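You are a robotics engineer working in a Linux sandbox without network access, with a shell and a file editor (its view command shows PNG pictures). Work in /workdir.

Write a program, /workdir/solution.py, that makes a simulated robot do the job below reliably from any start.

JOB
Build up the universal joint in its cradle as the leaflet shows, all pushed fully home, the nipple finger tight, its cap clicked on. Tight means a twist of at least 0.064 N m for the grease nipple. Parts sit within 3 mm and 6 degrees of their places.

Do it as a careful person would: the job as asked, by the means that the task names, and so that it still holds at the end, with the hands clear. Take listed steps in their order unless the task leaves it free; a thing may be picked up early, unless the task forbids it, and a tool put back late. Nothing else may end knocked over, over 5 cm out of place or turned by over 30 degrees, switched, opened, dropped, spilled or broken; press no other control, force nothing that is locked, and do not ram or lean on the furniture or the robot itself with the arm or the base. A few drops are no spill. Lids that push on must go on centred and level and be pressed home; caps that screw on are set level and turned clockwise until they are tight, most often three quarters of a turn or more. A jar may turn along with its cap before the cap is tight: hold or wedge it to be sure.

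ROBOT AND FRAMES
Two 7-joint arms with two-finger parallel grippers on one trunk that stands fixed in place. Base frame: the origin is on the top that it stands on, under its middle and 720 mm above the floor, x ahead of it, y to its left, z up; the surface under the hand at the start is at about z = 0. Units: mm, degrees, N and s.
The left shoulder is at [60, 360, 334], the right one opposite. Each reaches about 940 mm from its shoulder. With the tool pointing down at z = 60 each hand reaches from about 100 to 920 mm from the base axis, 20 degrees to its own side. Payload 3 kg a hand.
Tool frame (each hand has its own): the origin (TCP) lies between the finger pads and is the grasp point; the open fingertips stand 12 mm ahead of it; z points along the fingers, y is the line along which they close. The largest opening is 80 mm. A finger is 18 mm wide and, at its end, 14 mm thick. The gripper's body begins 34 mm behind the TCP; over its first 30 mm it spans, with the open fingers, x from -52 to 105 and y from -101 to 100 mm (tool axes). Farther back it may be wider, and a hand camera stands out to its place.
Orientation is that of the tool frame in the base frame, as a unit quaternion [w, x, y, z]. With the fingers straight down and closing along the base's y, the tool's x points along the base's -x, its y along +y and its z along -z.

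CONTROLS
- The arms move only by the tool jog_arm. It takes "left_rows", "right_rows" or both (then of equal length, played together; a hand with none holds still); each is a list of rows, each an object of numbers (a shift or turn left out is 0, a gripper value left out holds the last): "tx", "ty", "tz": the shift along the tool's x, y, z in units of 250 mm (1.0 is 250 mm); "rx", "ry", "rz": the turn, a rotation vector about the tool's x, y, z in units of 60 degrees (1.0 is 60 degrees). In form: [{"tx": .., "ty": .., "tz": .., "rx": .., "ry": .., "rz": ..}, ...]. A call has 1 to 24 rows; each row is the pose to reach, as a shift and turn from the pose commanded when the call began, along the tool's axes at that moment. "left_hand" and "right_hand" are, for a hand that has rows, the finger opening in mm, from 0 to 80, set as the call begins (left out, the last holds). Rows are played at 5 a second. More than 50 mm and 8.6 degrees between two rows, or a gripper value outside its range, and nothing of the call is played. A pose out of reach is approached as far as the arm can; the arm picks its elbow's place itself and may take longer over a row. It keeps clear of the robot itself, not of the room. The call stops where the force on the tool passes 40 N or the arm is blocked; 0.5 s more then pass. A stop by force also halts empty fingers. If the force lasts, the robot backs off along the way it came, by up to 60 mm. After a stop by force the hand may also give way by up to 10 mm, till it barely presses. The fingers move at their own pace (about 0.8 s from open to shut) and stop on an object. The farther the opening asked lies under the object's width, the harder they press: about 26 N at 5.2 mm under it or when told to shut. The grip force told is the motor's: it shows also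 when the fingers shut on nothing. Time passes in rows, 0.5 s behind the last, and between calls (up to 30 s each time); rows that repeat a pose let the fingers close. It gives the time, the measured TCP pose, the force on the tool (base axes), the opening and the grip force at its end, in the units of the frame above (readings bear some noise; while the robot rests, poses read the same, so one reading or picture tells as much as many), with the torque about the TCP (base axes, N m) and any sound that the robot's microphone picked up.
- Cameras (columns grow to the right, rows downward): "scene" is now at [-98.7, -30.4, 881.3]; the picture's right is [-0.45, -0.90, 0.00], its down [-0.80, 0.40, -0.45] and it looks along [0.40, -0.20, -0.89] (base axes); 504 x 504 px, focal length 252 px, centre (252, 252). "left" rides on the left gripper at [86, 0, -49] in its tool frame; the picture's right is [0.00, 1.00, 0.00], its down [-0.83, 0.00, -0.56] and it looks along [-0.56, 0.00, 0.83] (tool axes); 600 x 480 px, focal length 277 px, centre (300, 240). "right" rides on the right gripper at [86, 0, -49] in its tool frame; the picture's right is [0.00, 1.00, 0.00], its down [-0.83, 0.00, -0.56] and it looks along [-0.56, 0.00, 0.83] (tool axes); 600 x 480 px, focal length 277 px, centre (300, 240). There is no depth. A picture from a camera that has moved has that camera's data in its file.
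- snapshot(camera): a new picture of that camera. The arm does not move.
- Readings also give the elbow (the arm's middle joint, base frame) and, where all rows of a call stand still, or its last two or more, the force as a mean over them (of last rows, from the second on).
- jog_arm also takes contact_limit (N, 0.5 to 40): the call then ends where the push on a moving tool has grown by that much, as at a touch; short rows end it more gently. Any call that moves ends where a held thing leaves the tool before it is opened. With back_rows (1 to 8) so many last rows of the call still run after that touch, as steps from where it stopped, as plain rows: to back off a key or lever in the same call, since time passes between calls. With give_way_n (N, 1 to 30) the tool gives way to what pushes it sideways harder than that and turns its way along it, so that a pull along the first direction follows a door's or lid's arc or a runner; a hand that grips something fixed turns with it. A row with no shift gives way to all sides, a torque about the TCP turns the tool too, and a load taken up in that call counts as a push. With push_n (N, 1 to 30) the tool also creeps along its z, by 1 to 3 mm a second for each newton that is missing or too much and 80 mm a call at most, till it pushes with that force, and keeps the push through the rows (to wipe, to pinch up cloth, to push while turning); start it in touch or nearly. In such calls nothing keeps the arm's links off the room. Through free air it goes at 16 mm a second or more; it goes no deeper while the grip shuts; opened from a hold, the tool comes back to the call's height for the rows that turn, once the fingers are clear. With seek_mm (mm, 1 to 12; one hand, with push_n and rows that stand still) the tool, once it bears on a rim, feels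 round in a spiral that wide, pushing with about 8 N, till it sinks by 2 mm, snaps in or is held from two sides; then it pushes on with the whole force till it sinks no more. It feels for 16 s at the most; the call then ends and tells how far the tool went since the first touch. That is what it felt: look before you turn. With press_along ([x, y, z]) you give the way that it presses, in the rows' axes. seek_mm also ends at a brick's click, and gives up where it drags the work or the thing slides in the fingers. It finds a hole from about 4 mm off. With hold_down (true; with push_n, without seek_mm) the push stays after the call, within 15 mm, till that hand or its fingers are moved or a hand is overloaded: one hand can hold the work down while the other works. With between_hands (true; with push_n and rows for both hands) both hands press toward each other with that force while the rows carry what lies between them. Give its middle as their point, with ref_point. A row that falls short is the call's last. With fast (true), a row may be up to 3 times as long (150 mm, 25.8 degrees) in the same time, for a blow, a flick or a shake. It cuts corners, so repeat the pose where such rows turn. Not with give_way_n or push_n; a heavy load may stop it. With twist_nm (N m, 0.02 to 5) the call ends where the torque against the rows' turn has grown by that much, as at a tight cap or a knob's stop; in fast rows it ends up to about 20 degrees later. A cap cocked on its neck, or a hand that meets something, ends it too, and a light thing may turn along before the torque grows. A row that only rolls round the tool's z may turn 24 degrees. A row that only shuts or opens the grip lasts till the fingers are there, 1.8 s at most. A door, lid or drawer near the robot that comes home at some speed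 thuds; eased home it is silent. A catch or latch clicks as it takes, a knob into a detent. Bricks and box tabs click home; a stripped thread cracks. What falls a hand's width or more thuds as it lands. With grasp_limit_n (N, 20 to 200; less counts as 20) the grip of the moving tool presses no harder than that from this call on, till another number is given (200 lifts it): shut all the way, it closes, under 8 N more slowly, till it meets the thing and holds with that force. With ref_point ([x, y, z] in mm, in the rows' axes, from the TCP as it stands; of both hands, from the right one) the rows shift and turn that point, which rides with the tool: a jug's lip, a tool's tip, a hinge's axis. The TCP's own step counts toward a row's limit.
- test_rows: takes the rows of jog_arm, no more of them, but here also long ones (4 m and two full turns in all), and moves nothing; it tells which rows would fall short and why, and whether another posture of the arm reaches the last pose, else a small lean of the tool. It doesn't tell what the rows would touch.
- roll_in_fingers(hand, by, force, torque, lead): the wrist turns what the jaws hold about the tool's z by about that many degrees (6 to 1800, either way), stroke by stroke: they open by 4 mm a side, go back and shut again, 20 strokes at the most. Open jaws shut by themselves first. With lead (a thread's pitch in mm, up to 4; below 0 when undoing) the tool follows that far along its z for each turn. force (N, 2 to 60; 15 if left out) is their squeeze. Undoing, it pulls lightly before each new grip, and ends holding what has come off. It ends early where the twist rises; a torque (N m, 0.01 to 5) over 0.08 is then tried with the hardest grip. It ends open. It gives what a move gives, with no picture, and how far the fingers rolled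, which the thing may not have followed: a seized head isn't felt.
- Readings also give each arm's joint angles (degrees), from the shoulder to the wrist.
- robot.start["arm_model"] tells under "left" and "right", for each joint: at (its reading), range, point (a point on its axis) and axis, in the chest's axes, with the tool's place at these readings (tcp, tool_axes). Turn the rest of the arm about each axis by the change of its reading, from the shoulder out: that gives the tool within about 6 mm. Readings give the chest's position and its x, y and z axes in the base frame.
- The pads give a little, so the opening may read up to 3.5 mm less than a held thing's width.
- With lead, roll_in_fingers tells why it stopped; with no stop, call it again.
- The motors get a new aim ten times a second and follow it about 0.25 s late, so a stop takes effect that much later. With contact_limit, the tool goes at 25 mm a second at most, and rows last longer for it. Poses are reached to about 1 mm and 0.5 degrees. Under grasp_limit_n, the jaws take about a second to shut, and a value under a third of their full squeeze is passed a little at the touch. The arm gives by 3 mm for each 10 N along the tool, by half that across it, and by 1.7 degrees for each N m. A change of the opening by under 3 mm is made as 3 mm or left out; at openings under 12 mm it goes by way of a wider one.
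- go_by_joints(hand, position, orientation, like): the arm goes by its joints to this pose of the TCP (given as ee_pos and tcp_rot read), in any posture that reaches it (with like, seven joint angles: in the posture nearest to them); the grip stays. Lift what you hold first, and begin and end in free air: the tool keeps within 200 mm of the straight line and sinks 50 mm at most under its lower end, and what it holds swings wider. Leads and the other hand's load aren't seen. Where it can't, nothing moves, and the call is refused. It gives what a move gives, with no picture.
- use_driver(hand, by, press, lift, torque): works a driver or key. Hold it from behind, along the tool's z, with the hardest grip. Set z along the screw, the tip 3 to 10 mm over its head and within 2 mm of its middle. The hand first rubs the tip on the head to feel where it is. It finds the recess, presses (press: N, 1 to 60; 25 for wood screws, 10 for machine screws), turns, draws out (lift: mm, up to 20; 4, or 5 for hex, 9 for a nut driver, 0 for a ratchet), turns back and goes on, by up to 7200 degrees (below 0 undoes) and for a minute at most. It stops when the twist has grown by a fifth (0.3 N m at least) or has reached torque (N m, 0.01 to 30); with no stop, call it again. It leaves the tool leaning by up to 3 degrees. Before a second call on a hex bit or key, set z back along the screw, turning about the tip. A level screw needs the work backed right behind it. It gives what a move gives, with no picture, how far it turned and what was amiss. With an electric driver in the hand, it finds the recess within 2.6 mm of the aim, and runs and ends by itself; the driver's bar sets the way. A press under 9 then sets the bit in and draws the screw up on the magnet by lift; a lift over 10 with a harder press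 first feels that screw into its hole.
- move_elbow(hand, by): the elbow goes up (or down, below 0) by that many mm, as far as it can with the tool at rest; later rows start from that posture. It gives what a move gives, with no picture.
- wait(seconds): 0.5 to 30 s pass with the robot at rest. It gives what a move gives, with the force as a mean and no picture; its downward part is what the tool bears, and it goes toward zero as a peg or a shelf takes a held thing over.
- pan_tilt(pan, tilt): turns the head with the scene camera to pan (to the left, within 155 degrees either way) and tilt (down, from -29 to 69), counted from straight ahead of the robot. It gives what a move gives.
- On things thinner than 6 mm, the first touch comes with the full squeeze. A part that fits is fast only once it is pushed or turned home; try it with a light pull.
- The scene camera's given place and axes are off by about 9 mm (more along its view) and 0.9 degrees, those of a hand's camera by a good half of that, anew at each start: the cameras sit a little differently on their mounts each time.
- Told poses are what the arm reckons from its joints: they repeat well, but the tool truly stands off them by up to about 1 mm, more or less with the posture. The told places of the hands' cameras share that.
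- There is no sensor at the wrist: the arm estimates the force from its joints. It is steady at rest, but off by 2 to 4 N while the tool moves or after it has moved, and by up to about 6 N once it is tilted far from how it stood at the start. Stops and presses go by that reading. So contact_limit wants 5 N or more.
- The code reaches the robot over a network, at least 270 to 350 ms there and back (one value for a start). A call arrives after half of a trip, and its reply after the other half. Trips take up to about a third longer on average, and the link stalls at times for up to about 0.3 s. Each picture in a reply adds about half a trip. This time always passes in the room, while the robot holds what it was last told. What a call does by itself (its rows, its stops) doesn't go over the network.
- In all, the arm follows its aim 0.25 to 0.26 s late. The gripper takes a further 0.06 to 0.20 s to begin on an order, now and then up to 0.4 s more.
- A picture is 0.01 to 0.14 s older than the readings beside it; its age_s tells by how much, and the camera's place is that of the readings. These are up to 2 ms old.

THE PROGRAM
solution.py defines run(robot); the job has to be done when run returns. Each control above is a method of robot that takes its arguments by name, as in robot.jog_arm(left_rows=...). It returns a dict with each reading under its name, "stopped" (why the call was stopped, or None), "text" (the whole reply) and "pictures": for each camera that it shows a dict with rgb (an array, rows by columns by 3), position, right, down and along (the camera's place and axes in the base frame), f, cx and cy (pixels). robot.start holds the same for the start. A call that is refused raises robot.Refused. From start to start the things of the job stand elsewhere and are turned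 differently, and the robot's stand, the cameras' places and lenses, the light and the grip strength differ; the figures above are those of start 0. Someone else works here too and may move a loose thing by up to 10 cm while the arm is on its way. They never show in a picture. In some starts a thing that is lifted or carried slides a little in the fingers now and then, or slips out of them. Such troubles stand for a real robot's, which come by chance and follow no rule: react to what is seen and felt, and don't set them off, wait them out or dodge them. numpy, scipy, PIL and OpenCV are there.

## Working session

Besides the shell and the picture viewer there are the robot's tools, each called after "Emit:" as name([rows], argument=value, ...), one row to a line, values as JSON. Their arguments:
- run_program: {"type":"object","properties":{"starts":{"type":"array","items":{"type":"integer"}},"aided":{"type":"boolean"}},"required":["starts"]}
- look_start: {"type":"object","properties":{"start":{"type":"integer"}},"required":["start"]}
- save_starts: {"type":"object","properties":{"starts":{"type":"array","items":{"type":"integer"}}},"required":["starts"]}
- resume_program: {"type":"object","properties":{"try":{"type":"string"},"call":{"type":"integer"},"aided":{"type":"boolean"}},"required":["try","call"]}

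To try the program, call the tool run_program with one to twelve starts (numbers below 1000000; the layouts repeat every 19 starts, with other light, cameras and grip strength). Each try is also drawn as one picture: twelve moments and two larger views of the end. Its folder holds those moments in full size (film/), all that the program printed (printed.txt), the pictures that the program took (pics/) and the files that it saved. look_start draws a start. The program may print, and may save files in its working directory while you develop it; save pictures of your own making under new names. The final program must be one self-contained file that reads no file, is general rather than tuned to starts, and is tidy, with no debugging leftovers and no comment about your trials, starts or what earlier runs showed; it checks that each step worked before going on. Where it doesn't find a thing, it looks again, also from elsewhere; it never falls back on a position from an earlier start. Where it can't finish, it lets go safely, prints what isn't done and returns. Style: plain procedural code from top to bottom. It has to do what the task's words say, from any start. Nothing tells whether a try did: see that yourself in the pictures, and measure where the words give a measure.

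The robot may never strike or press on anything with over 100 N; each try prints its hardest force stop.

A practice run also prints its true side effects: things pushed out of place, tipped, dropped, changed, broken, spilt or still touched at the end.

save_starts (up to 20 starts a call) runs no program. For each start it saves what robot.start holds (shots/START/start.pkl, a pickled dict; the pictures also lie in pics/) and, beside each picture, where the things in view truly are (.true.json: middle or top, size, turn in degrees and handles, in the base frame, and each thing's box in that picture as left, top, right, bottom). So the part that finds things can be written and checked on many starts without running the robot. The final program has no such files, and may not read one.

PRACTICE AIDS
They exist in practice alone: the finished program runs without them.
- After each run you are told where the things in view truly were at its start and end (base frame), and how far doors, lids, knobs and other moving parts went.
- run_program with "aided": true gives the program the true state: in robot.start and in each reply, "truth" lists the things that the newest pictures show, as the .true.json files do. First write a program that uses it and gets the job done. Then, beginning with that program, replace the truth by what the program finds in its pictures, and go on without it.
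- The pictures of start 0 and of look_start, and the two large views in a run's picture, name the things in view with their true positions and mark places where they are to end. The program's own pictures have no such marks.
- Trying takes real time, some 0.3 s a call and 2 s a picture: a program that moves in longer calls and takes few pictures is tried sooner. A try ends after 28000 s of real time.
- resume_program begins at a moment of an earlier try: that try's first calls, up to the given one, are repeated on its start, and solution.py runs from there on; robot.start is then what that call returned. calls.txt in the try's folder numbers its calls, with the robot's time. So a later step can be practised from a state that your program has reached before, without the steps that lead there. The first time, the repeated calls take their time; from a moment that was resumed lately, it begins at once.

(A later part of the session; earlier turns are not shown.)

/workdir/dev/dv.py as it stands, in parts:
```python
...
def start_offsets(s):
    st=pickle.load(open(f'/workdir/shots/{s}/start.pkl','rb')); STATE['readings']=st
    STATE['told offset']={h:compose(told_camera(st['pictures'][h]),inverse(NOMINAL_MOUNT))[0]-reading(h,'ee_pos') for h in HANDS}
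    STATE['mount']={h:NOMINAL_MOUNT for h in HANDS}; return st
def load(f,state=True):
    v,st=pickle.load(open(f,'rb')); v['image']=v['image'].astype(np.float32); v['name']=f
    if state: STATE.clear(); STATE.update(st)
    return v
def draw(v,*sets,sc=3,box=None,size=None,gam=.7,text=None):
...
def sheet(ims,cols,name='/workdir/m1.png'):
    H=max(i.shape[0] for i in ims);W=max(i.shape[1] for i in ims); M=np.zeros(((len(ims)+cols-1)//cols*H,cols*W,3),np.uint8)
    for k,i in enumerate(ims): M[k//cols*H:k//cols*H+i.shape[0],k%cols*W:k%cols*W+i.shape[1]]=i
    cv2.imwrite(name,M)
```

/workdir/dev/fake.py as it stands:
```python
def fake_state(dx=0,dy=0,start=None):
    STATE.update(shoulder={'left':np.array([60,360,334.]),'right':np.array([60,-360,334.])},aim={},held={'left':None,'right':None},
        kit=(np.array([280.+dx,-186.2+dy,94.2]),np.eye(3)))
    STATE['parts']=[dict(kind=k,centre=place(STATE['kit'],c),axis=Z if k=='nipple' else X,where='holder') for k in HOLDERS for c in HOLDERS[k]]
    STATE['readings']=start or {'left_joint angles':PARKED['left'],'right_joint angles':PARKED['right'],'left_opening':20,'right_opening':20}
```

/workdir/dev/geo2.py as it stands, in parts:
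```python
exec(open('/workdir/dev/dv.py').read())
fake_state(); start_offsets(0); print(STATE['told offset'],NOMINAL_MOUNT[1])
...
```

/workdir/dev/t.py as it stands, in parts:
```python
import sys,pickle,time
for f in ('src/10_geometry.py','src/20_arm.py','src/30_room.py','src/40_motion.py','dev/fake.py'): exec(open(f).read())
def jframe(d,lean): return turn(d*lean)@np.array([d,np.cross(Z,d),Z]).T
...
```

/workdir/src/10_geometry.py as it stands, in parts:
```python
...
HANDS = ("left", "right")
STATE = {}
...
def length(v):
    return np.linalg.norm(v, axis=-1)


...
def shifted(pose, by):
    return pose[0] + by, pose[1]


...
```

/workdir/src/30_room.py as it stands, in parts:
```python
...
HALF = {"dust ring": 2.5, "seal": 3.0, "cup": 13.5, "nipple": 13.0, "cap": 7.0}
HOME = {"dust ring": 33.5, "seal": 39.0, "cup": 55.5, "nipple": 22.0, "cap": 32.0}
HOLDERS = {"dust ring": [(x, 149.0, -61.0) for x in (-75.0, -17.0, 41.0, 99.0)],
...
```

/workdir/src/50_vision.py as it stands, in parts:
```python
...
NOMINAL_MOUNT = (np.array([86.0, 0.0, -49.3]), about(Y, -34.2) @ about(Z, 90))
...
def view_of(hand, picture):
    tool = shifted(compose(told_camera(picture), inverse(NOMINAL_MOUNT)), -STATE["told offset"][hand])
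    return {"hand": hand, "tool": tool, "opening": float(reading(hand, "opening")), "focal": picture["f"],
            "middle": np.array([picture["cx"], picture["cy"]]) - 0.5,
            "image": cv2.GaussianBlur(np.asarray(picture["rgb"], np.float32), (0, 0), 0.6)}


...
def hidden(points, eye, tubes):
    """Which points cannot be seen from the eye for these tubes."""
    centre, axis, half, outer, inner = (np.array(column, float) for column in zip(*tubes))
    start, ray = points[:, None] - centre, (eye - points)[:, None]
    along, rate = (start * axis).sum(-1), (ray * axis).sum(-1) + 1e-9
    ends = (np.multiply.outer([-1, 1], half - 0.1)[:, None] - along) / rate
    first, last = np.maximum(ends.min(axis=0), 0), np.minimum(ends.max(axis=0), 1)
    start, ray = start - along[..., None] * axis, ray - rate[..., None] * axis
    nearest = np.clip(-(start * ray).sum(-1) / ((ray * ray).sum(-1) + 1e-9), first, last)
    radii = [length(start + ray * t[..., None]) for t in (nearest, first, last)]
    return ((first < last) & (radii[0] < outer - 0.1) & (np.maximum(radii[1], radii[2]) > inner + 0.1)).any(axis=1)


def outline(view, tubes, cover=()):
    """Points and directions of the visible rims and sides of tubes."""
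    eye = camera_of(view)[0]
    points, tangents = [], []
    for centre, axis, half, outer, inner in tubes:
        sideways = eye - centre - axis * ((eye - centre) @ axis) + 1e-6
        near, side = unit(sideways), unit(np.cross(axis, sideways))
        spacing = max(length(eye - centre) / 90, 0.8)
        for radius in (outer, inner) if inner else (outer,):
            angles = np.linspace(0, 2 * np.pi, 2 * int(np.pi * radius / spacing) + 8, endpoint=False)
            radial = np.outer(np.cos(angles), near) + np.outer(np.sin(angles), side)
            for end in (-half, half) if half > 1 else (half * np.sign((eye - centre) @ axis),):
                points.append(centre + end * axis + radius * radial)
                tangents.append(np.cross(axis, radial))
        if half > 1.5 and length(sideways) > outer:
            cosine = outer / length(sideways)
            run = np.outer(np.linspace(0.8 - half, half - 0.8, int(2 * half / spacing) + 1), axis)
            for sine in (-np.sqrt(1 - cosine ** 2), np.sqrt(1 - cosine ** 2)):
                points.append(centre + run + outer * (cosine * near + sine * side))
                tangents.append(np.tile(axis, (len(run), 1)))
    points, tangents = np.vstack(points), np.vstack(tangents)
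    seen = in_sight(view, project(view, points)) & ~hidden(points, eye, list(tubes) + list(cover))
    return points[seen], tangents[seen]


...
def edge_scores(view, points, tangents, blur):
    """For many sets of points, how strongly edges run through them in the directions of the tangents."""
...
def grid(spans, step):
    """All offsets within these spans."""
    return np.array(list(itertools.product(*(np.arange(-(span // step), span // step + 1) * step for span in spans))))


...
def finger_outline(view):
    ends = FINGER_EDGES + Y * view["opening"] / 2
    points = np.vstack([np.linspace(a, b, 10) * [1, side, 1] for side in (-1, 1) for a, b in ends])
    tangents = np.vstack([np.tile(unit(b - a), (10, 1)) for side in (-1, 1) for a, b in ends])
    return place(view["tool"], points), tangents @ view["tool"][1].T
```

View /workdir/start0/pics/000_scene.png

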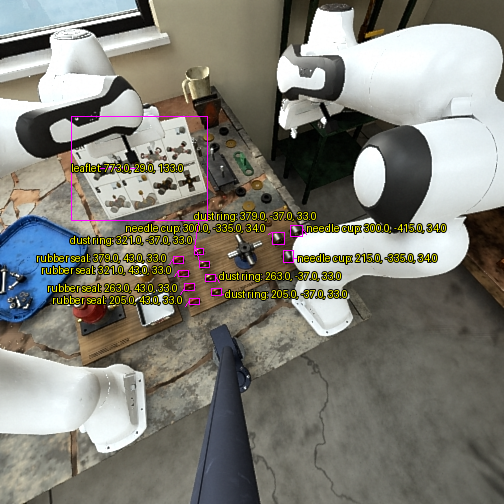

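```bash
cd /workdir; ls shots/0 shots/0/pics; cat shots/0/pics/*scene*.true.json | head -c 5000; ls runs/*; cat dev/mont.py
```

```text
shots/0:
pics
start.pkl

shots/0/pics:
000_left.json
000_left.png
000_left.true.json
000_right.json
000_right.png
000_right.true.json
000_scene.json
000_scene.png
000_scene.true.json
{"time_s": 0.0, "things": [{"name": "dust ring", "centre": [205.0, -37.0, 33.0], "size": [36.0, 36.0, 5.0], "yaw": -90.0, "tilt": 90, "foot_top_z": [14.0, 52.0], "box": [211, 288, 221, 295]}, {"name": "rubber seal", "centre": [205.0, 43.0, 33.0], "size": [35.0, 35.0, 6.0], "yaw": -90.0, "tilt": 90, "foot_top_z": [14.0, 51.0], "box": [189, 298, 199, 304]}, {"name": "needle cup", "centre": [215.0, -335.0, 34.0], "size": [38.0, 38.0, 27.0], "yaw": -90.0, "tilt": 90, "foot_top_z": [14.0, 54.0], "box": [283, 250, 293, 262]}, {"name": "dust ring", "centre": [263.0, -37.0, 33.0], "size": [36.0, 36.0, 5.0], "yaw": -90.0, "tilt": 90, "foot_top_z": [14.0, 52.0], "box": [205, 274, 215, 281]}, {"name": "rubber seal", "centre": [263.0, 43.0, 33.0], "size": [35.0, 35.0, 6.0], "yaw": -90.0, "tilt": 90, "foot_top_z": [14.0, 51.0], "box": [184, 283, 194, 290]}, {"name": "dust ring", "centre": [321.0, -37.0, 33.0], "size": [36.0, 36.0, 5.0], "yaw": -90.0, "tilt": 90, "foot_top_z": [14.0, 52.0], "box": [199, 261, 209, 267]}, {"name": "rubber seal", "centre": [321.0, 43.0, 33.0], "size": [35.0, 35.0, 6.0], "yaw": -90.0, "tilt": 90, "foot_top_z": [14.0, 51.0], "box": [178, 270, 188, 276]}, {"name": "needle cup", "centre": [300.0, -335.0, 34.0], "size": [38.0, 38.0, 27.0], "yaw": -90.0, "tilt": 90, "foot_top_z": [14.0, 54.0], "box": [272, 232, 284, 244]}, {"name": "dust ring", "centre": [379.0, -37.0, 33.0], "size": [36.0, 36.0, 5.0], "yaw": -90.0, "tilt": 90, "foot_top_z": [14.0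, 52.0], "box": [194, 248, 203, 254]}, {"name": "rubber seal", "centre": [379.0, 43.0, 33.0], "size": [35.0, 35.0, 6.0], "yaw": -90.0, "tilt": 90, "foot_top_z": [14.0, 51.0], "box": [173, 256, 183, 263]}, {"name": "needle cup", "centre": [300.0, -415.0, 34.0], "size": [38.0, 38.0, 27.0], "yaw": -90.0, "tilt": 90, "foot_top_z": [14.0, 54.0], "box": [290, 225, 302, 236]}, {"name": "grease nipple", "centre": [385.0, -336.0, 33.0], "size": [17.0, 15.0, 26.0], "yaw": -90.0, "tilt": 0, "foot_top_z": [20.0, 46.0]}, {"name": "dust cap", "centre": [422.0, -434.0, 22.0], "size": [14.0, 14.0, 14.0], "yaw": 57.0, "tilt": 0, "foot_top_z": [15.0, 29.0]}, {"name": "leaflet", "centre": [773.0, 29.0, 133.0], "size": [420.0, 193.0, 265.0], "yaw": -94.0, "tilt": 0, "foot_top_z": [0.0, 265.0], "box": [71, 116, 207, 220]}, {"name": "pebble", "centre": [605.0, 34.0, 4.0], "size": [16.0, 14.0, 9.0], "yaw": -71.0, "tilt": 0, "foot_top_z": [0.0, 9.0]}, {"name": "pebble", "centre": [600.0, -27.0, 5.0], "size": [20.0, 16.0, 10.0], "yaw": 53.0, "tilt": 0, "foot_top_z": [0.0, 10.0]}]}runs/002_start0:
calls.txt
cross.pkl
cups.pkl
film
film.png
leaf0.pkl
leaf1.pkl
leaf2.pkl
leaf3.pkl
leaf4.pkl
nip.pkl
pics
printed.txt
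rings.pkl
solution.py
top.pkl

runs/003_start0:
c00.pkl
c01.pkl
c02.pkl
c03.pkl
c04.pkl
c05.pkl
c06.pkl
c07.pkl
c08.pkl
c09.pkl
c10.pkl
c11.pkl
calls.txt
film
film.png
pics
printed.txt
s0.pkl
s1.pkl
s2.pkl
s3.pkl
s4.pkl
s5.pkl
s6.pkl
solution.py

runs/004_start0:
calls.txt
cup_above.pkl
cup_after.pkl
cup_at.pkl
cup_grip.pkl
cup_high.pkl
cup_home.pkl
cup_pre.pkl
film
film.png
pics
printed.txt
ring_above.pkl
ring_after.pkl
ring_at.pkl
ring_grip.pkl
ring_high.pkl
ring_home.pkl
ring_pre.pkl
seal_above.pkl
seal_after.pkl
seal_at.pkl
seal_grip.pkl
seal_high.pkl
seal_home.pkl
seal_pre.pkl
solution.py

runs/005_start0:
calls.txt
film
film.png
pics
printed.txt
seal_after.pkl
seal_grip32.pkl
seal_grip36.pkl
seal_high.pkl
seal_home.pkl
seal_pre.pkl
solution.py

runs/006_start0:
after.pkl
calls.txt
end.pkl
film
film.png
g0.pkl
g24.pkl
g30.pkl
high.pkl
on.pkl
pics
pre.pkl
prepush.pkl
printed.txt
pushed.pkl
released.pkl
solution.py
wall.pkl

runs/007_start0:
calls.txt
cup_above.pkl
cup_after.pkl
cup_grip.pkl
cup_high.pkl
cup_home.pkl
cup_pre.pkl
film
film.png
nip_above.pkl
nip_at.pkl
pics
printed.txt
solution.py

runs/008_start4:
calls.txt
film
film.png
log.pkl
pics
printed.txt
solution.py

runs/009_start4:
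calls.txt
film
film.png
h0.pkl
h1.pkl
h2.pkl
log.pkl
pics
printed.txt
solution.py

runs/010_start0:
calls.txt
film
film.png
printed.txt
solution.py

runs/011_start0:
calls.txt
cup_above.pkl
cup_after.pkl
cup_at.pkl
cup_grip.pkl
cup_high.pkl
cup_pre.pkl
cup_s50.pkl
cup_s52.pkl
cup_s54.pkl
cup_s56.pkl
cup_s60.pkl
cup_s72.pkl
film
film.png
pics
printed.txt
solution.py

runs/012_start0:
calls.txt
film
film.png
nip_above.pkl
nip_after.pkl
nip_at.pkl
nip_grip.pkl
nip_high.pkl
nip_in.pkl
nip_lift.pkl
nip_pre.pkl
nip_r0.pkl
nip_r1.pkl
nip_r2.pkl
nip_r3.pkl
pics
printed.txt
solution.py

runs/013_start0:
calls.txt
cap_above.pkl
cap_after.pkl
cap_at.pkl
cap_grip.pkl
cap_high.pkl
cap_in.pkl
cap_lift.pkl
cap_pre.pkl
film
film.png
pics
printed.txt
solution.py

runs/014_start0:
calls.txt
film
film.png
pics
printed.txt
pulled.pkl
pulled2.pkl
solution.py

runs/015_start0:
behind.pkl
calls.txt
film
film.png
pics
printed.txt
pulled2.pkl
pushed.pkl
solution.py
import sys,pickle,numpy as np,cv2
# usage: mont.py out cols scale [crop=x0,y0,x1,y1] [rot] files...
out,cols,sc=sys.argv[1],int(sys.argv[2]),float(sys.argv[3])
crop=None;rot=False;ims=[];gam=1
for f in sys.argv[4:]:
    if f.startswith('crop='): crop=[int(v) for v in f[5:].split(',')] if f[5:] else None; continue
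    if f.startswith('gam='): gam=float(f[4:]); continue
    if f=='rot': rot=True; continue
    if f.endswith('.pkl'): im=pickle.load(open(f,'rb'))[0]['rgb'][:,:,::-1].copy()
    else: im=cv2.imread(f)
    if crop: im=im[crop[1]:crop[3],crop[0]:crop[2]]
    if rot: im=im[::-1,::-1]
    if gam!=1: im=(255*(im/255.)**gam).astype(np.uint8)
    im=cv2.resize(im,None,fx=sc,fy=sc,interpolation=cv2.INTER_CUBIC if sc>1 else cv2.INTER_AREA)
    cv2.putText(im,f.split('/')[-1][:-4],(3,12),0,0.45,(0,255,0),1)
    ims.append(im)
H=max(i.shape[0] for i in ims);W=max(i.shape[1] for i in ims)
rows=(len(ims)+cols-1)//cols
M=np.zeros((rows*H,cols*W,3),np.uint8)
for k,i in enumerate(ims): M[k//cols*H:k//cols*H+i.shape[0],k%cols*W:k%cols*W+i.shape[1]]=i
cv2.imwrite(out,M)
```

```bash
cd /workdir; python3 dev/mont.py m1.png 3 1 runs/002_start0/{top,cross,rings,cups,nip,leaf0}.pkl; python3 dev/mont.py m2.png 5 1.3 crop=110,130,400,380 $(for s in $(seq 0 18); do echo shots/$s/pics/000_scene.png; done)
```

```text
(no output)
```

View /workdir/m1.png

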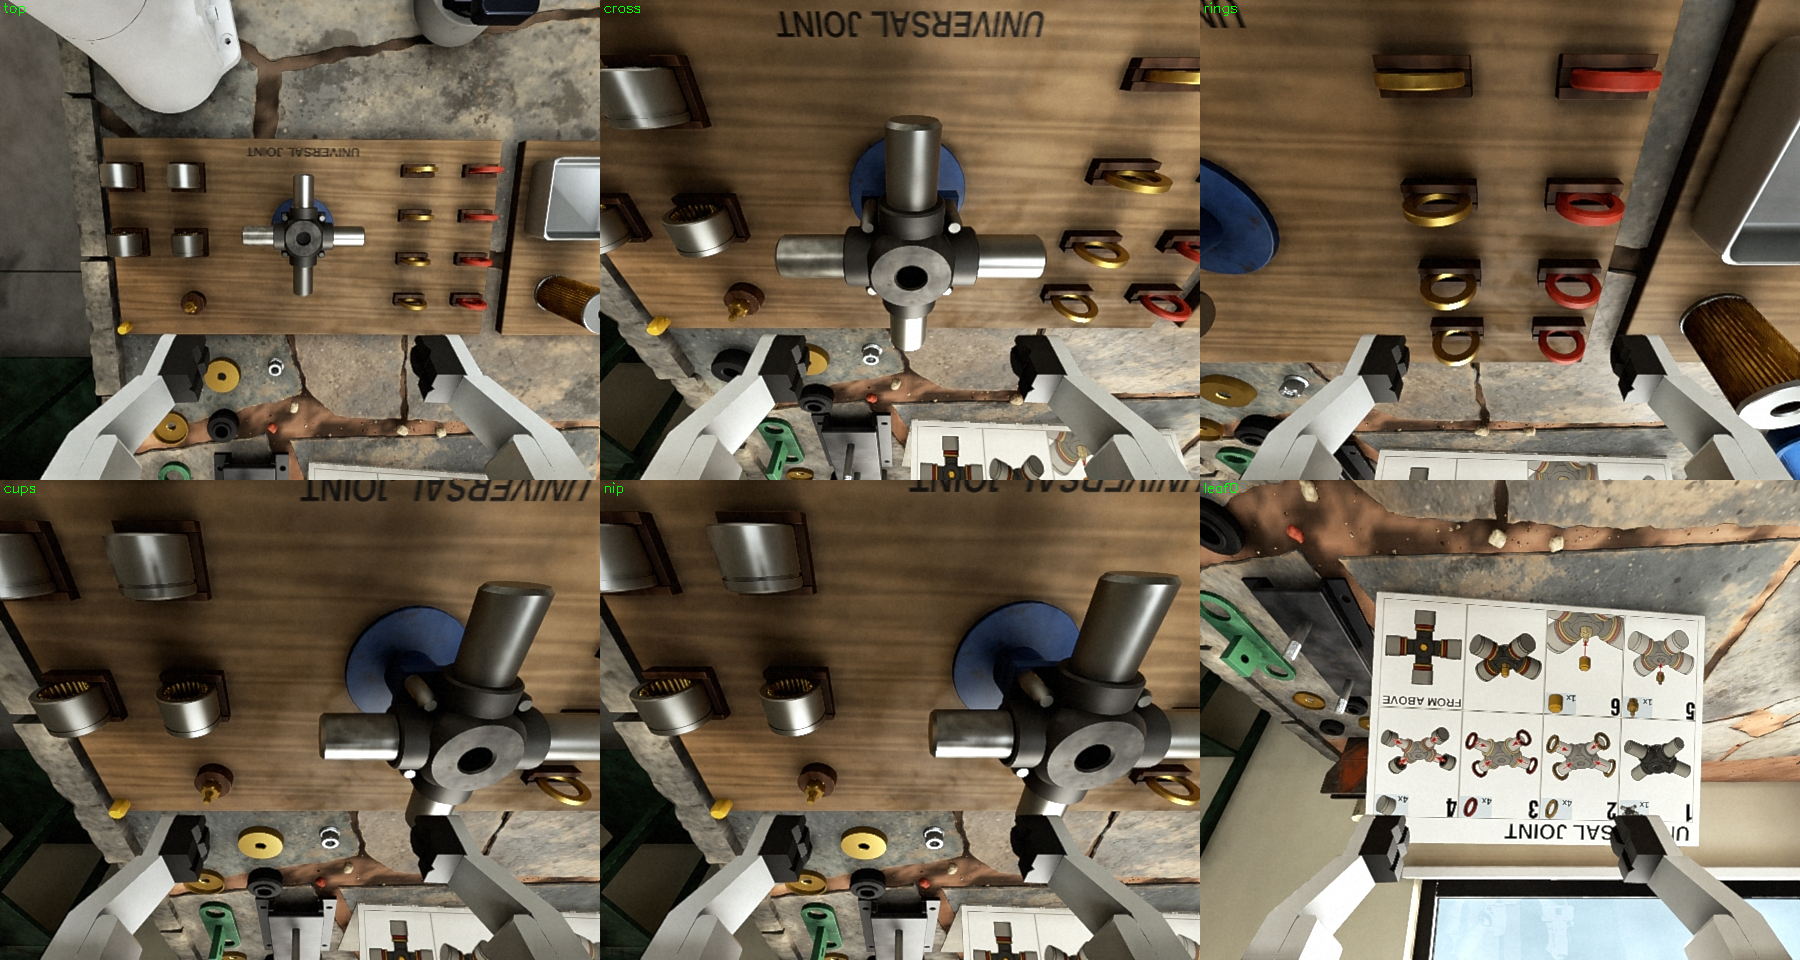

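View /workdir/m2.png

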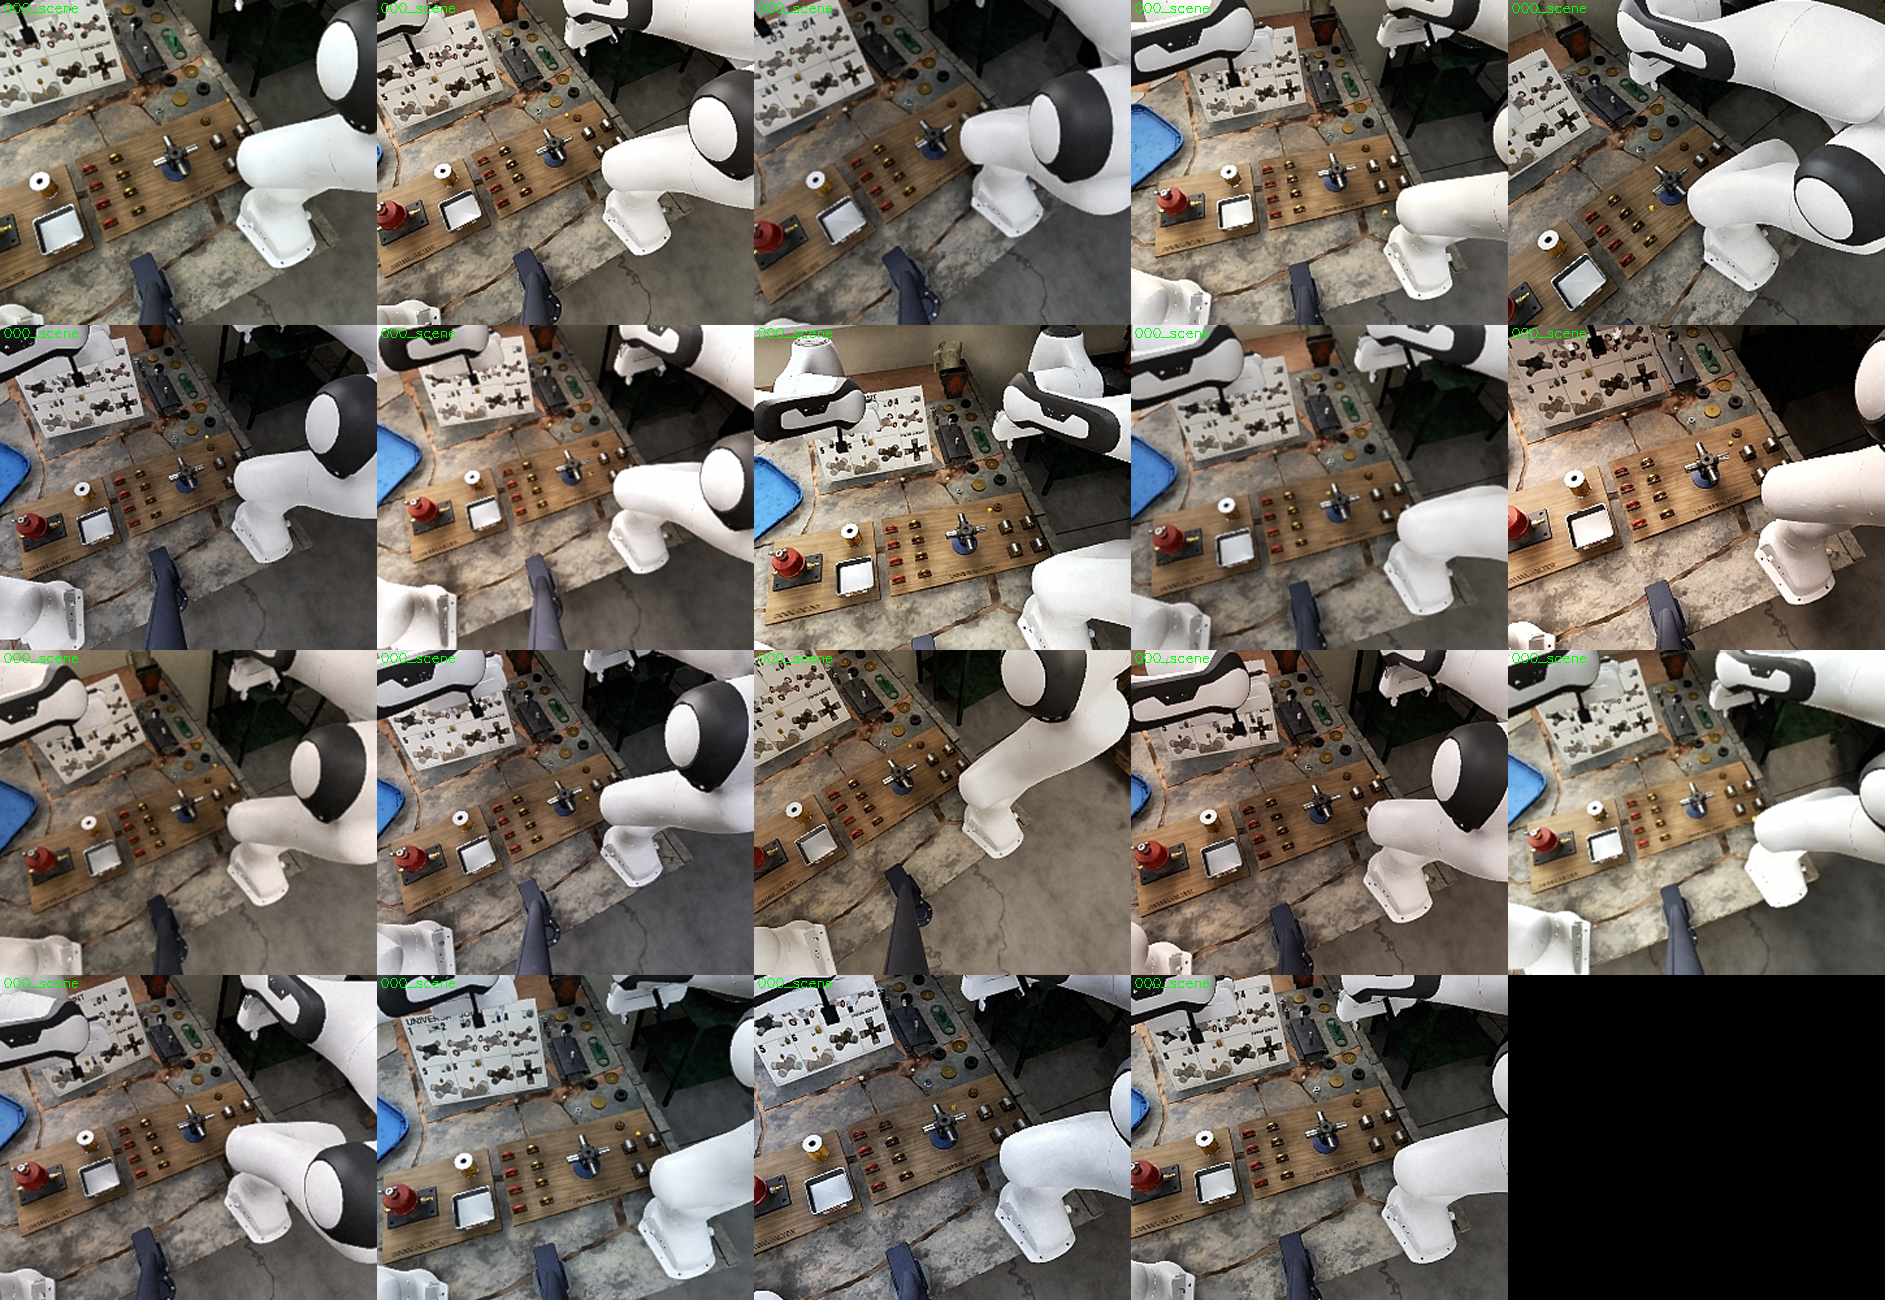

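```bash
cd /workdir; python3 dev/mont.py m1.png 4 1.6 gam=0.75 crop=150,120,450,420 runs/011_start0/cup_{above,at,high,pre,after}.pkl runs/012_start0/nip_{above,high,pre,after}.pkl runs/013_start0/cap_{above,high,pre}.pkl; python3 - <<'E'
import json
for s in range(19):
    t=json.load(open(f'/workdir/shots/{s}/pics/000_scene.true.json'))['things']
    r=[x['centre'] for x in t if x['name']=='dust ring']
    o=(r[0][0]+75.4,r[0][1]-149)
    print(s,o,len(r),[(x['name'],[round(x['centre'][0]-o[0]),round(x['centre'][1]-o[1]),x['centre'][2]],x['yaw'],x['tilt']) for x in t if x['name'] in('dust cap','grease nipple')])
E
```

```text
0 (280.4, -186.0) 4 [('grease nipple', [105, -150, 33.0], -90.0, 0), ('dust cap', [142, -248, 22.0], 57.0, 0)]Traceback (most recent call last):
  File "<stdin>", line 3, in <module>
FileNotFoundError: [Errno 2] No such file or directory: '/workdir/shots/1/pics/000_scene.true.json'
```

View /workdir/m1.png

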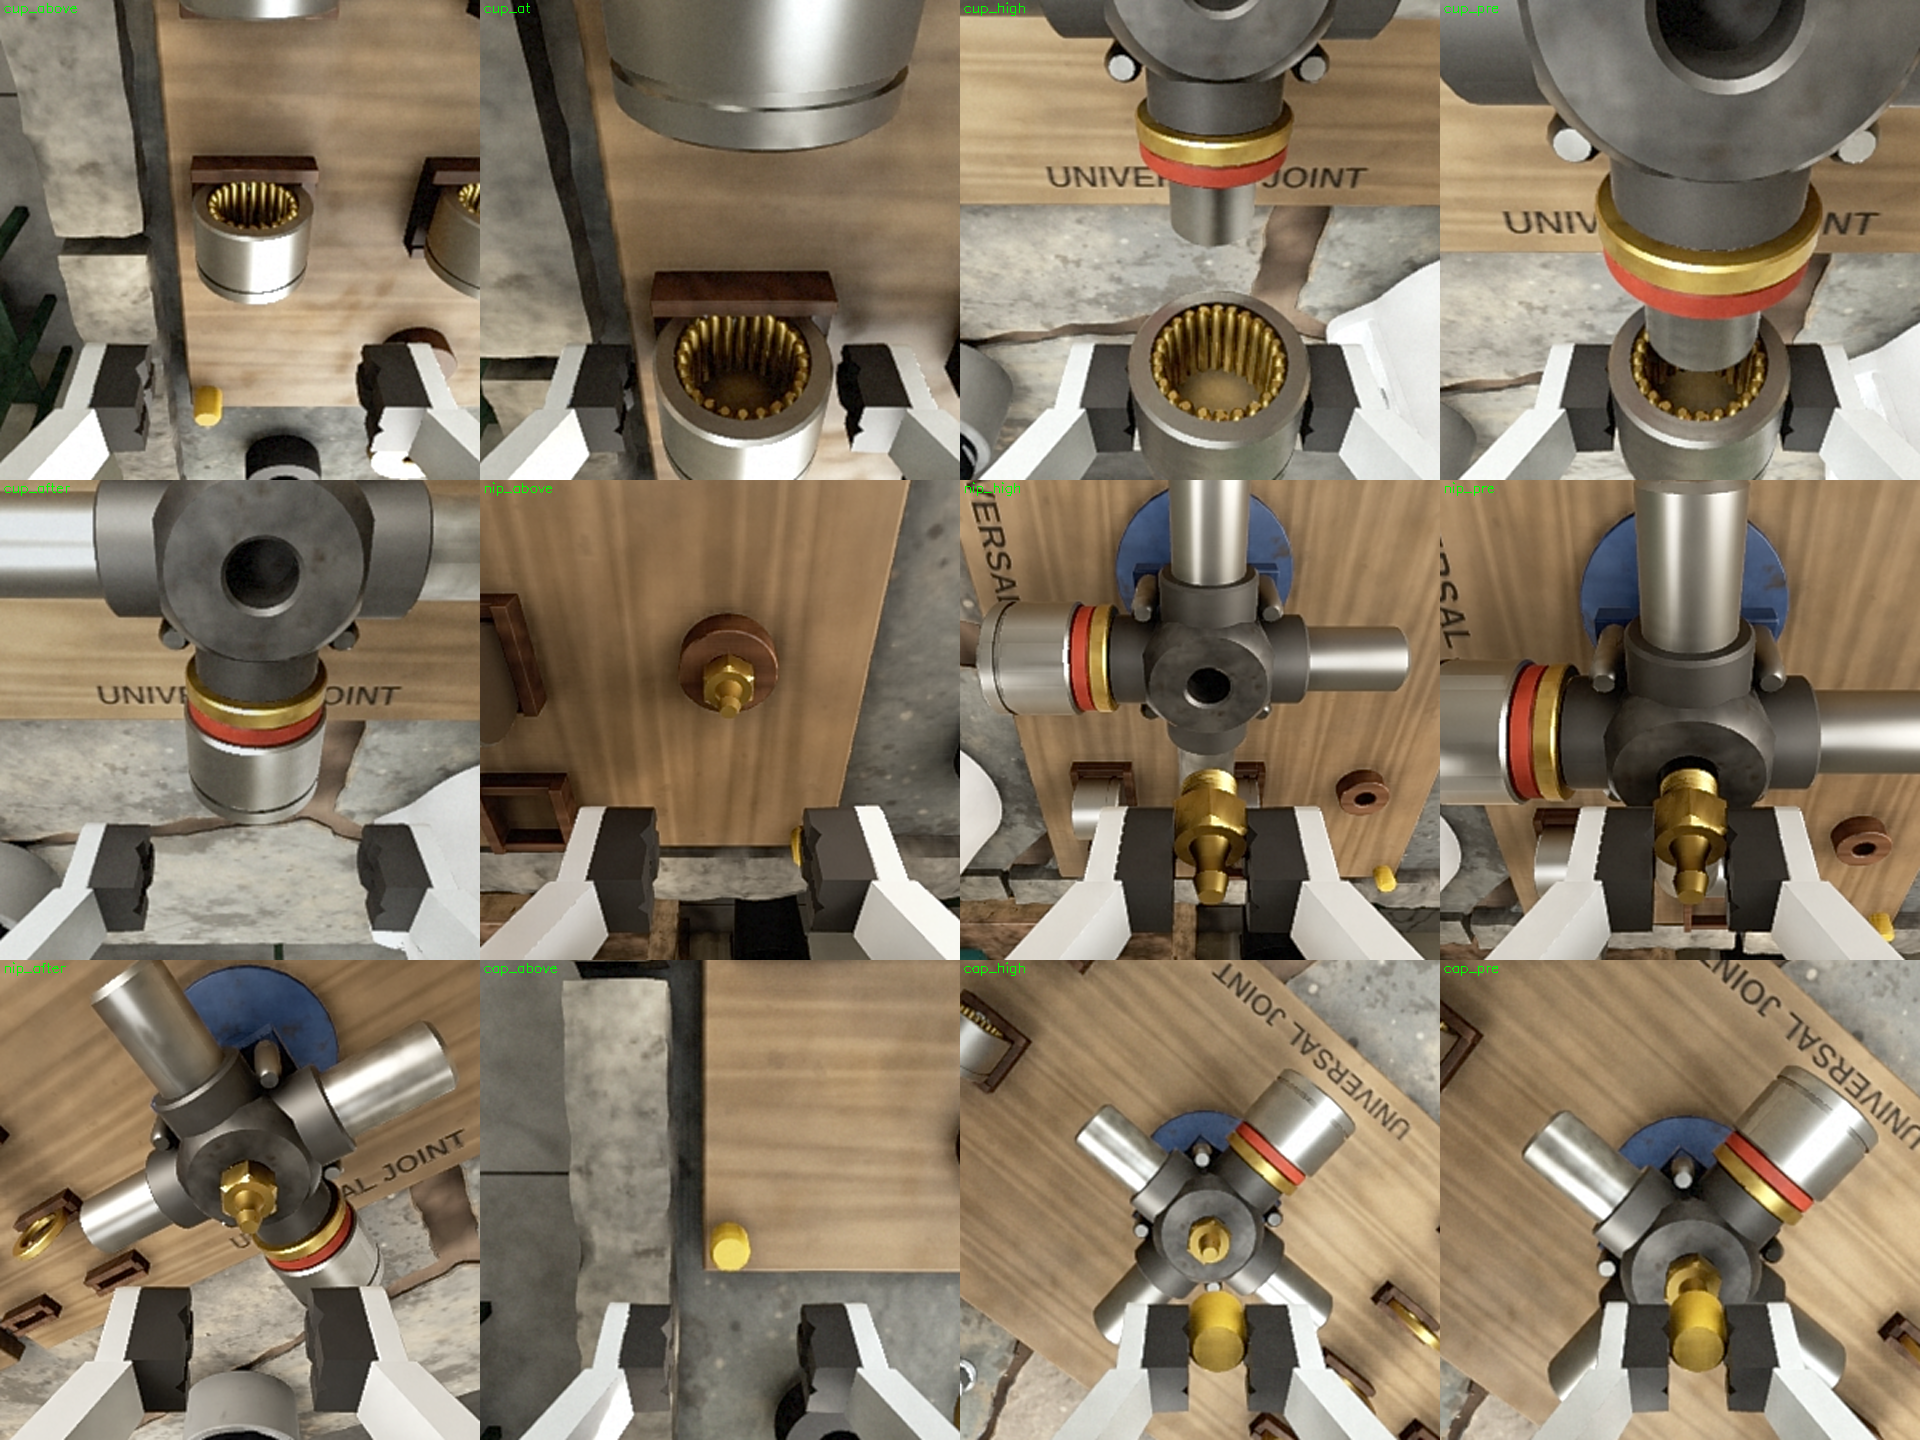

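```bash
cd /workdir; ls shots/1 shots/1/pics; cat dev/layouts.py; python3 dev/layouts.py | cut -c1-260
```

```text
shots/1:
pics
start.pkl

shots/1/pics:
000_left.json
000_left.png
000_right.json
000_right.png
000_scene.json
000_scene.png
import pickle,numpy as np,cv2
for s in range(19):
    p=pickle.load(open(f'shots/{s}/start.pkl','rb'))['pictures']['scene']
    im=p['rgb'].astype(float); red=(im[...,0]-1.5*im[...,1])/(im.sum(2)+30); red=cv2.GaussianBlur(red,(0,0),1)
    best=[]
    for dx in range(-100,200,4):
        for dy in range(-250,150,4):
            P=np.array([[x+dx,43+dy,40] for x in (205,263,321,379)]+[[x+dx,43+dy,40] for x in (234,292,350)])-p['position']
            u=p['cx']+p['f']*(P@p['right'])/(P@p['along']);v=p['cy']+p['f']*(P@p['down'])/(P@p['along'])
            r=red[v.round().astype(int),u.round().astype(int)]
            best.append((r[:4].min()-r[4:].max(),dx,dy))
    print(s,np.round(max(best),2))
0 [ 0.32 -4.    6.  ]
1 [  0.34  40.   -50.  ]
2 [   0.32   -8.   -110.  ]
3 [ 0.27 44.   -6.  ]
4 [   0.4    8.  -138. ]
5 [ 0.33  4.   -6.  ]
6 [  0.21  72.   -46.  ]
7 [  0.34  40.   -14.  ]
8 [  0.31 -12.   -10.  ]
9 [  0.33  64.   -58.  ]
10 [  0.27  36.   -46.  ]
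11 [  0.32   0.   -42.  ]
12 [ 0.33 40.   -2.  ]
13 [  0.32  36.   -18.  ]
14 [  0.2  48.  -18. ]
15 [  0.3  56.  -86. ]
16 [  0.33  -4.   -30.  ]
17 [  0.35  36.   -42.  ]
18 [ 0.38 44.    6.  ]
```

Emit:
save_starts(starts=[19,20,21,23])

```text
shots/19: start.pkl, pics/000_scene.true.json, pics/000_right.true.json, pics/000_left.true.json
shots/20: start.pkl, pics/000_scene.true.json, pics/000_right.true.json, pics/000_left.true.json
shots/21: start.pkl, 
shots/23: start.pkl, 
```

```bash
cd /workdir; ls shots/*/pics/*scene.true.json; python3 - <<'E'
import json,glob
for f in sorted(glob.glob('/workdir/shots/*/pics/000_scene.true.json')):
    t=json.load(open(f))['things']
    print(f,[(x['name'][:8],x['centre']) for x in t if x['name'] not in('rubber seal','pebble')])
E
```

```text
shots/0/pics/000_scene.true.json
shots/10/pics/000_scene.true.json
shots/15/pics/000_scene.true.json
shots/19/pics/000_scene.true.json
shots/2/pics/000_scene.true.json
shots/20/pics/000_scene.true.json
shots/4/pics/000_scene.true.json
shots/7/pics/000_scene.true.json
shots/9/pics/000_scene.true.json
/workdir/shots/0/pics/000_scene.true.json [('dust rin', [205.0, -37.0, 33.0]), ('needle c', [215.0, -335.0, 34.0]), ('dust rin', [263.0, -37.0, 33.0]), ('dust rin', [321.0, -37.0, 33.0]), ('needle c', [300.0, -335.0, 34.0]), ('dust rin', [379.0, -37.0, 33.0]), ('needle c', [300.0, -415.0, 34.0]), ('grease n', [385.0, -336.0, 33.0]), ('dust cap', [422.0, -434.0, 22.0]), ('leaflet', [773.0, 29.0, 133.0])]
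/workdir/shots/10/pics/000_scene.true.json [('needle c', [265.0, -385.0, 34.0]), ('dust rin', [371.0, -87.0, 33.0]), ('needle c', [350.0, -385.0, 34.0]), ('dust rin', [429.0, -87.0, 33.0]), ('needle c', [350.0, -465.0, 34.0]), ('grease n', [435.0, -386.0, 33.0]), ('dust cap', [499.0, -458.0, 7.0]), ('new filt', [420.0, 116.0, 50.0]), ('wing nut', [350.0, 291.0, 157.0]), ('filter c', [350.0, 291.0, 106.0]), ('lorry jo', [330.0, -236.0, 94.0]), ('scrap ti', [290.0, 116.0, 33.0])]
/workdir/shots/15/pics/000_scene.true.json [('dust rin', [255.0, -137.0, 33.0]), ('needle c', [265.0, -435.0, 34.0]), ('dust rin', [313.0, -137.0, 33.0]), ('needle c', [265.0, -515.0, 34.0]), ('dust rin', [371.0, -137.0, 33.0]), ('needle c', [350.0, -435.0, 34.0]), ('dust rin', [429.0, -137.0, 33.0]), ('needle c', [350.0, -515.0, 34.0]), ('grease n', [435.0, -436.0, 33.0]), ('dust cap', [397.0, -324.0, 22.0]), ('new filt', [420.0, 66.0, 50.0]), ('wing nut', [350.0, 241.0, 157.0]), ('filter c', [350.0, 241.0, 106.0])]
/workdir/shots/19/pics/000_scene.true.json [('dust rin', [205.0, -37.0, 33.0]), ('needle c', [215.0, -335.0, 34.0]), ('needle c', [215.0, -415.0, 34.0]), ('dust rin', [321.0, -37.0, 33.0]), ('needle c', [300.0, -335.0, 34.0]), ('dust rin', [379.0, -37.0, 33.0]), ('needle c', [300.0, -415.0, 34.0]), ('grease n', [385.0, -336.0, 33.0]), ('dust cap', [422.0, -434.0, 22.0]), ('leaflet', [773.0, 29.0, 133.0]), ('lorry jo', [280.0, -186.0, 94.0])]
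/workdir/shots/2/pics/000_scene.true.json [('needle c', [215.0, -435.0, 34.0]), ('dust rin', [263.0, -137.0, 33.0]), ('needle c', [215.0, -515.0, 34.0]), ('dust rin', [321.0, -137.0, 33.0]), ('needle c', [300.0, -435.0, 34.0]), ('dust rin', [379.0, -137.0, 33.0]), ('needle c', [300.0, -515.0, 34.0]), ('grease n', [385.0, -436.0, 33.0]), ('dust cap', [340.0, -260.0, 22.0]), ('leaflet', [750.0, -69.0, 133.0]), ('lorry jo', [280.0, -286.0, 94.0]), ('new filt', [370.0, 66.0, 50.0])]
/workdir/shots/20/pics/000_scene.true.json [('dust rin', [255.0, -87.0, 33.0]), ('needle c', [265.0, -385.0, 34.0]), ('dust rin', [313.0, -87.0, 33.0]), ('needle c', [265.0, -465.0, 34.0]), ('dust rin', [371.0, -87.0, 33.0]), ('needle c', [350.0, -385.0, 34.0]), ('dust rin', [429.0, -87.0, 33.0]), ('needle c', [350.0, -465.0, 34.0]), ('grease n', [435.0, -386.0, 33.0]), ('dust cap', [462.0, -355.0, 22.0]), ('lorry jo', [330.0, -236.0, 94.0]), ('leaflet', [815.0, 11.0, 133.0])]
/workdir/shots/4/pics/000_scene.true.json [('dust rin', [263.0, -187.0, 33.0]), ('dust rin', [321.0, -187.0, 33.0]), ('needle c', [300.0, -485.0, 34.0]), ('dust rin', [379.0, -187.0, 33.0]), ('needle c', [300.0, -565.0, 34.0]), ('grease n', [385.0, -486.0, 33.0]), ('new filt', [370.0, 16.0, 50.0]), ('lorry jo', [280.0, -336.0, 94.0]), ('wing nut', [300.0, 191.0, 157.0]), ('copper w', [300.0, 191.0, 143.0]), ('filter c', [300.0, 191.0, 106.0])]
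/workdir/shots/7/pics/000_scene.true.json [('dust rin', [255.0, -37.0, 33.0]), ('needle c', [265.0, -335.0, 34.0]), ('dust rin', [313.0, -37.0, 33.0]), ('needle c', [265.0, -415.0, 34.0]), ('dust rin', [371.0, -37.0, 33.0]), ('needle c', [350.0, -335.0, 34.0]), ('dust rin', [429.0, -37.0, 33.0]), ('needle c', [350.0, -415.0, 34.0]), ('grease n', [435.0, -336.0, 33.0]), ('dust cap', [429.0, -304.0, 22.0]), ('new filt', [420.0, 166.0, 50.0]), ('lorry jo', [330.0, -186.0, 94.0]), ('leaflet', [803.0, 53.0, 133.0]), ('wing nut', [350.0, 341.0, 157.0])]
/workdir/shots/9/pics/000_scene.true.json [('dust rin', [255.0, -87.0, 33.0]), ('needle c', [265.0, -385.0, 34.0]), ('dust rin', [313.0, -87.0, 33.0]), ('needle c', [265.0, -465.0, 34.0]), ('dust rin', [371.0, -87.0, 33.0]), ('needle c', [350.0, -385.0, 34.0]), ('dust rin', [429.0, -87.0, 33.0]), ('needle c', [350.0, -465.0, 34.0]), ('grease n', [435.0, -386.0, 33.0]), ('dust cap', [405.0, -350.0, 22.0]), ('lorry jo', [330.0, -236.0, 94.0]), ('new filt', [420.0, 116.0, 50.0])]
```

```bash
cd /workdir; python3 - <<'E'
import re
s=open('src/50_vision.py').read()
s=s.replace("for end in (-half, half) if half > 1 else (half * np.sign((eye - centre) @ axis),):","for end in sorted({-half, half}):")
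s=s.replace("ends = (np.multiply.outer([-1, 1], half - 0.1)[:, None] - along) / rate","ends = (np.multiply.outer([-1, 1], np.maximum(half - 0.1, 0))[:, None] - along) / rate")
open('src/50_vision.py','w').write(s)
s=open('src/30_room.py').read()
s=s.replace('"nipple": 22.0, "cap": 32.0','"nipple": 23.0, "cap": 33.0')
open('src/30_room.py','w').write(s)
E
cat > dev/t_fing.py <<'E'
exec(open('/workdir/dev/dv.py').read())
fake_state()
ims=[]
for s in range(0,12):
    st=start_offsets(s)
    for h in HANDS:
        v=view_of(h,st['pictures'][h])
        P,T=finger_outline(v)
        sh=grid((10,10,10),1.0)
        sc=edge_scores(v,P+(sh@v['tool'][1].T)[:,None],T,1.0)
        b=sh[sc.argmax()]; far=length(sh-b)>3
        print(s,h,-b,sc.max().round(2),sc[far].max().round(2))
        STATE['mount'][h]=shifted(NOMINAL_MOUNT,-b)
        ims.append(draw(v,P,box=[90,300,510,440],sc=1.5,text=f'{s}{h}'))
sheet(ims,3)
E
python3 dev/t_fing.py
```

```text
0 left [-6. -2.  2.] 0.68 0.44
0 right [ 8. -4. -5.] 0.66 0.52
1 left [ 4. -1.  4.] 0.67 0.53
1 right [ 6.  3. -4.] 0.58 0.48
2 left [-5. -5. 10.] 0.66 0.35
2 right [-3.  1.  7.] 0.57 0.41
3 left [ 3. -3. -1.] 0.64 0.54
3 right [-1. -1. -1.] 0.6 0.46
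4 left [-1.  4.  5.] 0.76 0.55
4 right [-6.  2.  2.] 0.56 0.43
5 left [ 7.  2. -5.] 0.55 0.43
5 right [ 2. -7. -4.] 0.6 0.43
6 left [-3.  1. -3.] 0.62 0.5
6 right [ 5.  2. -1.] 0.45 0.4
7 left [ 5. -3. -7.] 0.43 0.4
7 right [-5. -3.  2.] 0.43 0.35
8 left [4. 6. 6.] 0.63 0.53
8 right [-2.  5. -0.] 0.59 0.45
9 left [1. 2. 1.] 0.8 0.63
9 right [-1. -4.  6.] 0.61 0.52
10 left [1. 1. 2.] 0.68 0.51
10 right [ 2. -1. -3.] 0.63 0.46
11 left [  5.   4. -10.] 0.64 0.55
11 right [ 9. -1. -7.] 0.59 0.44
```

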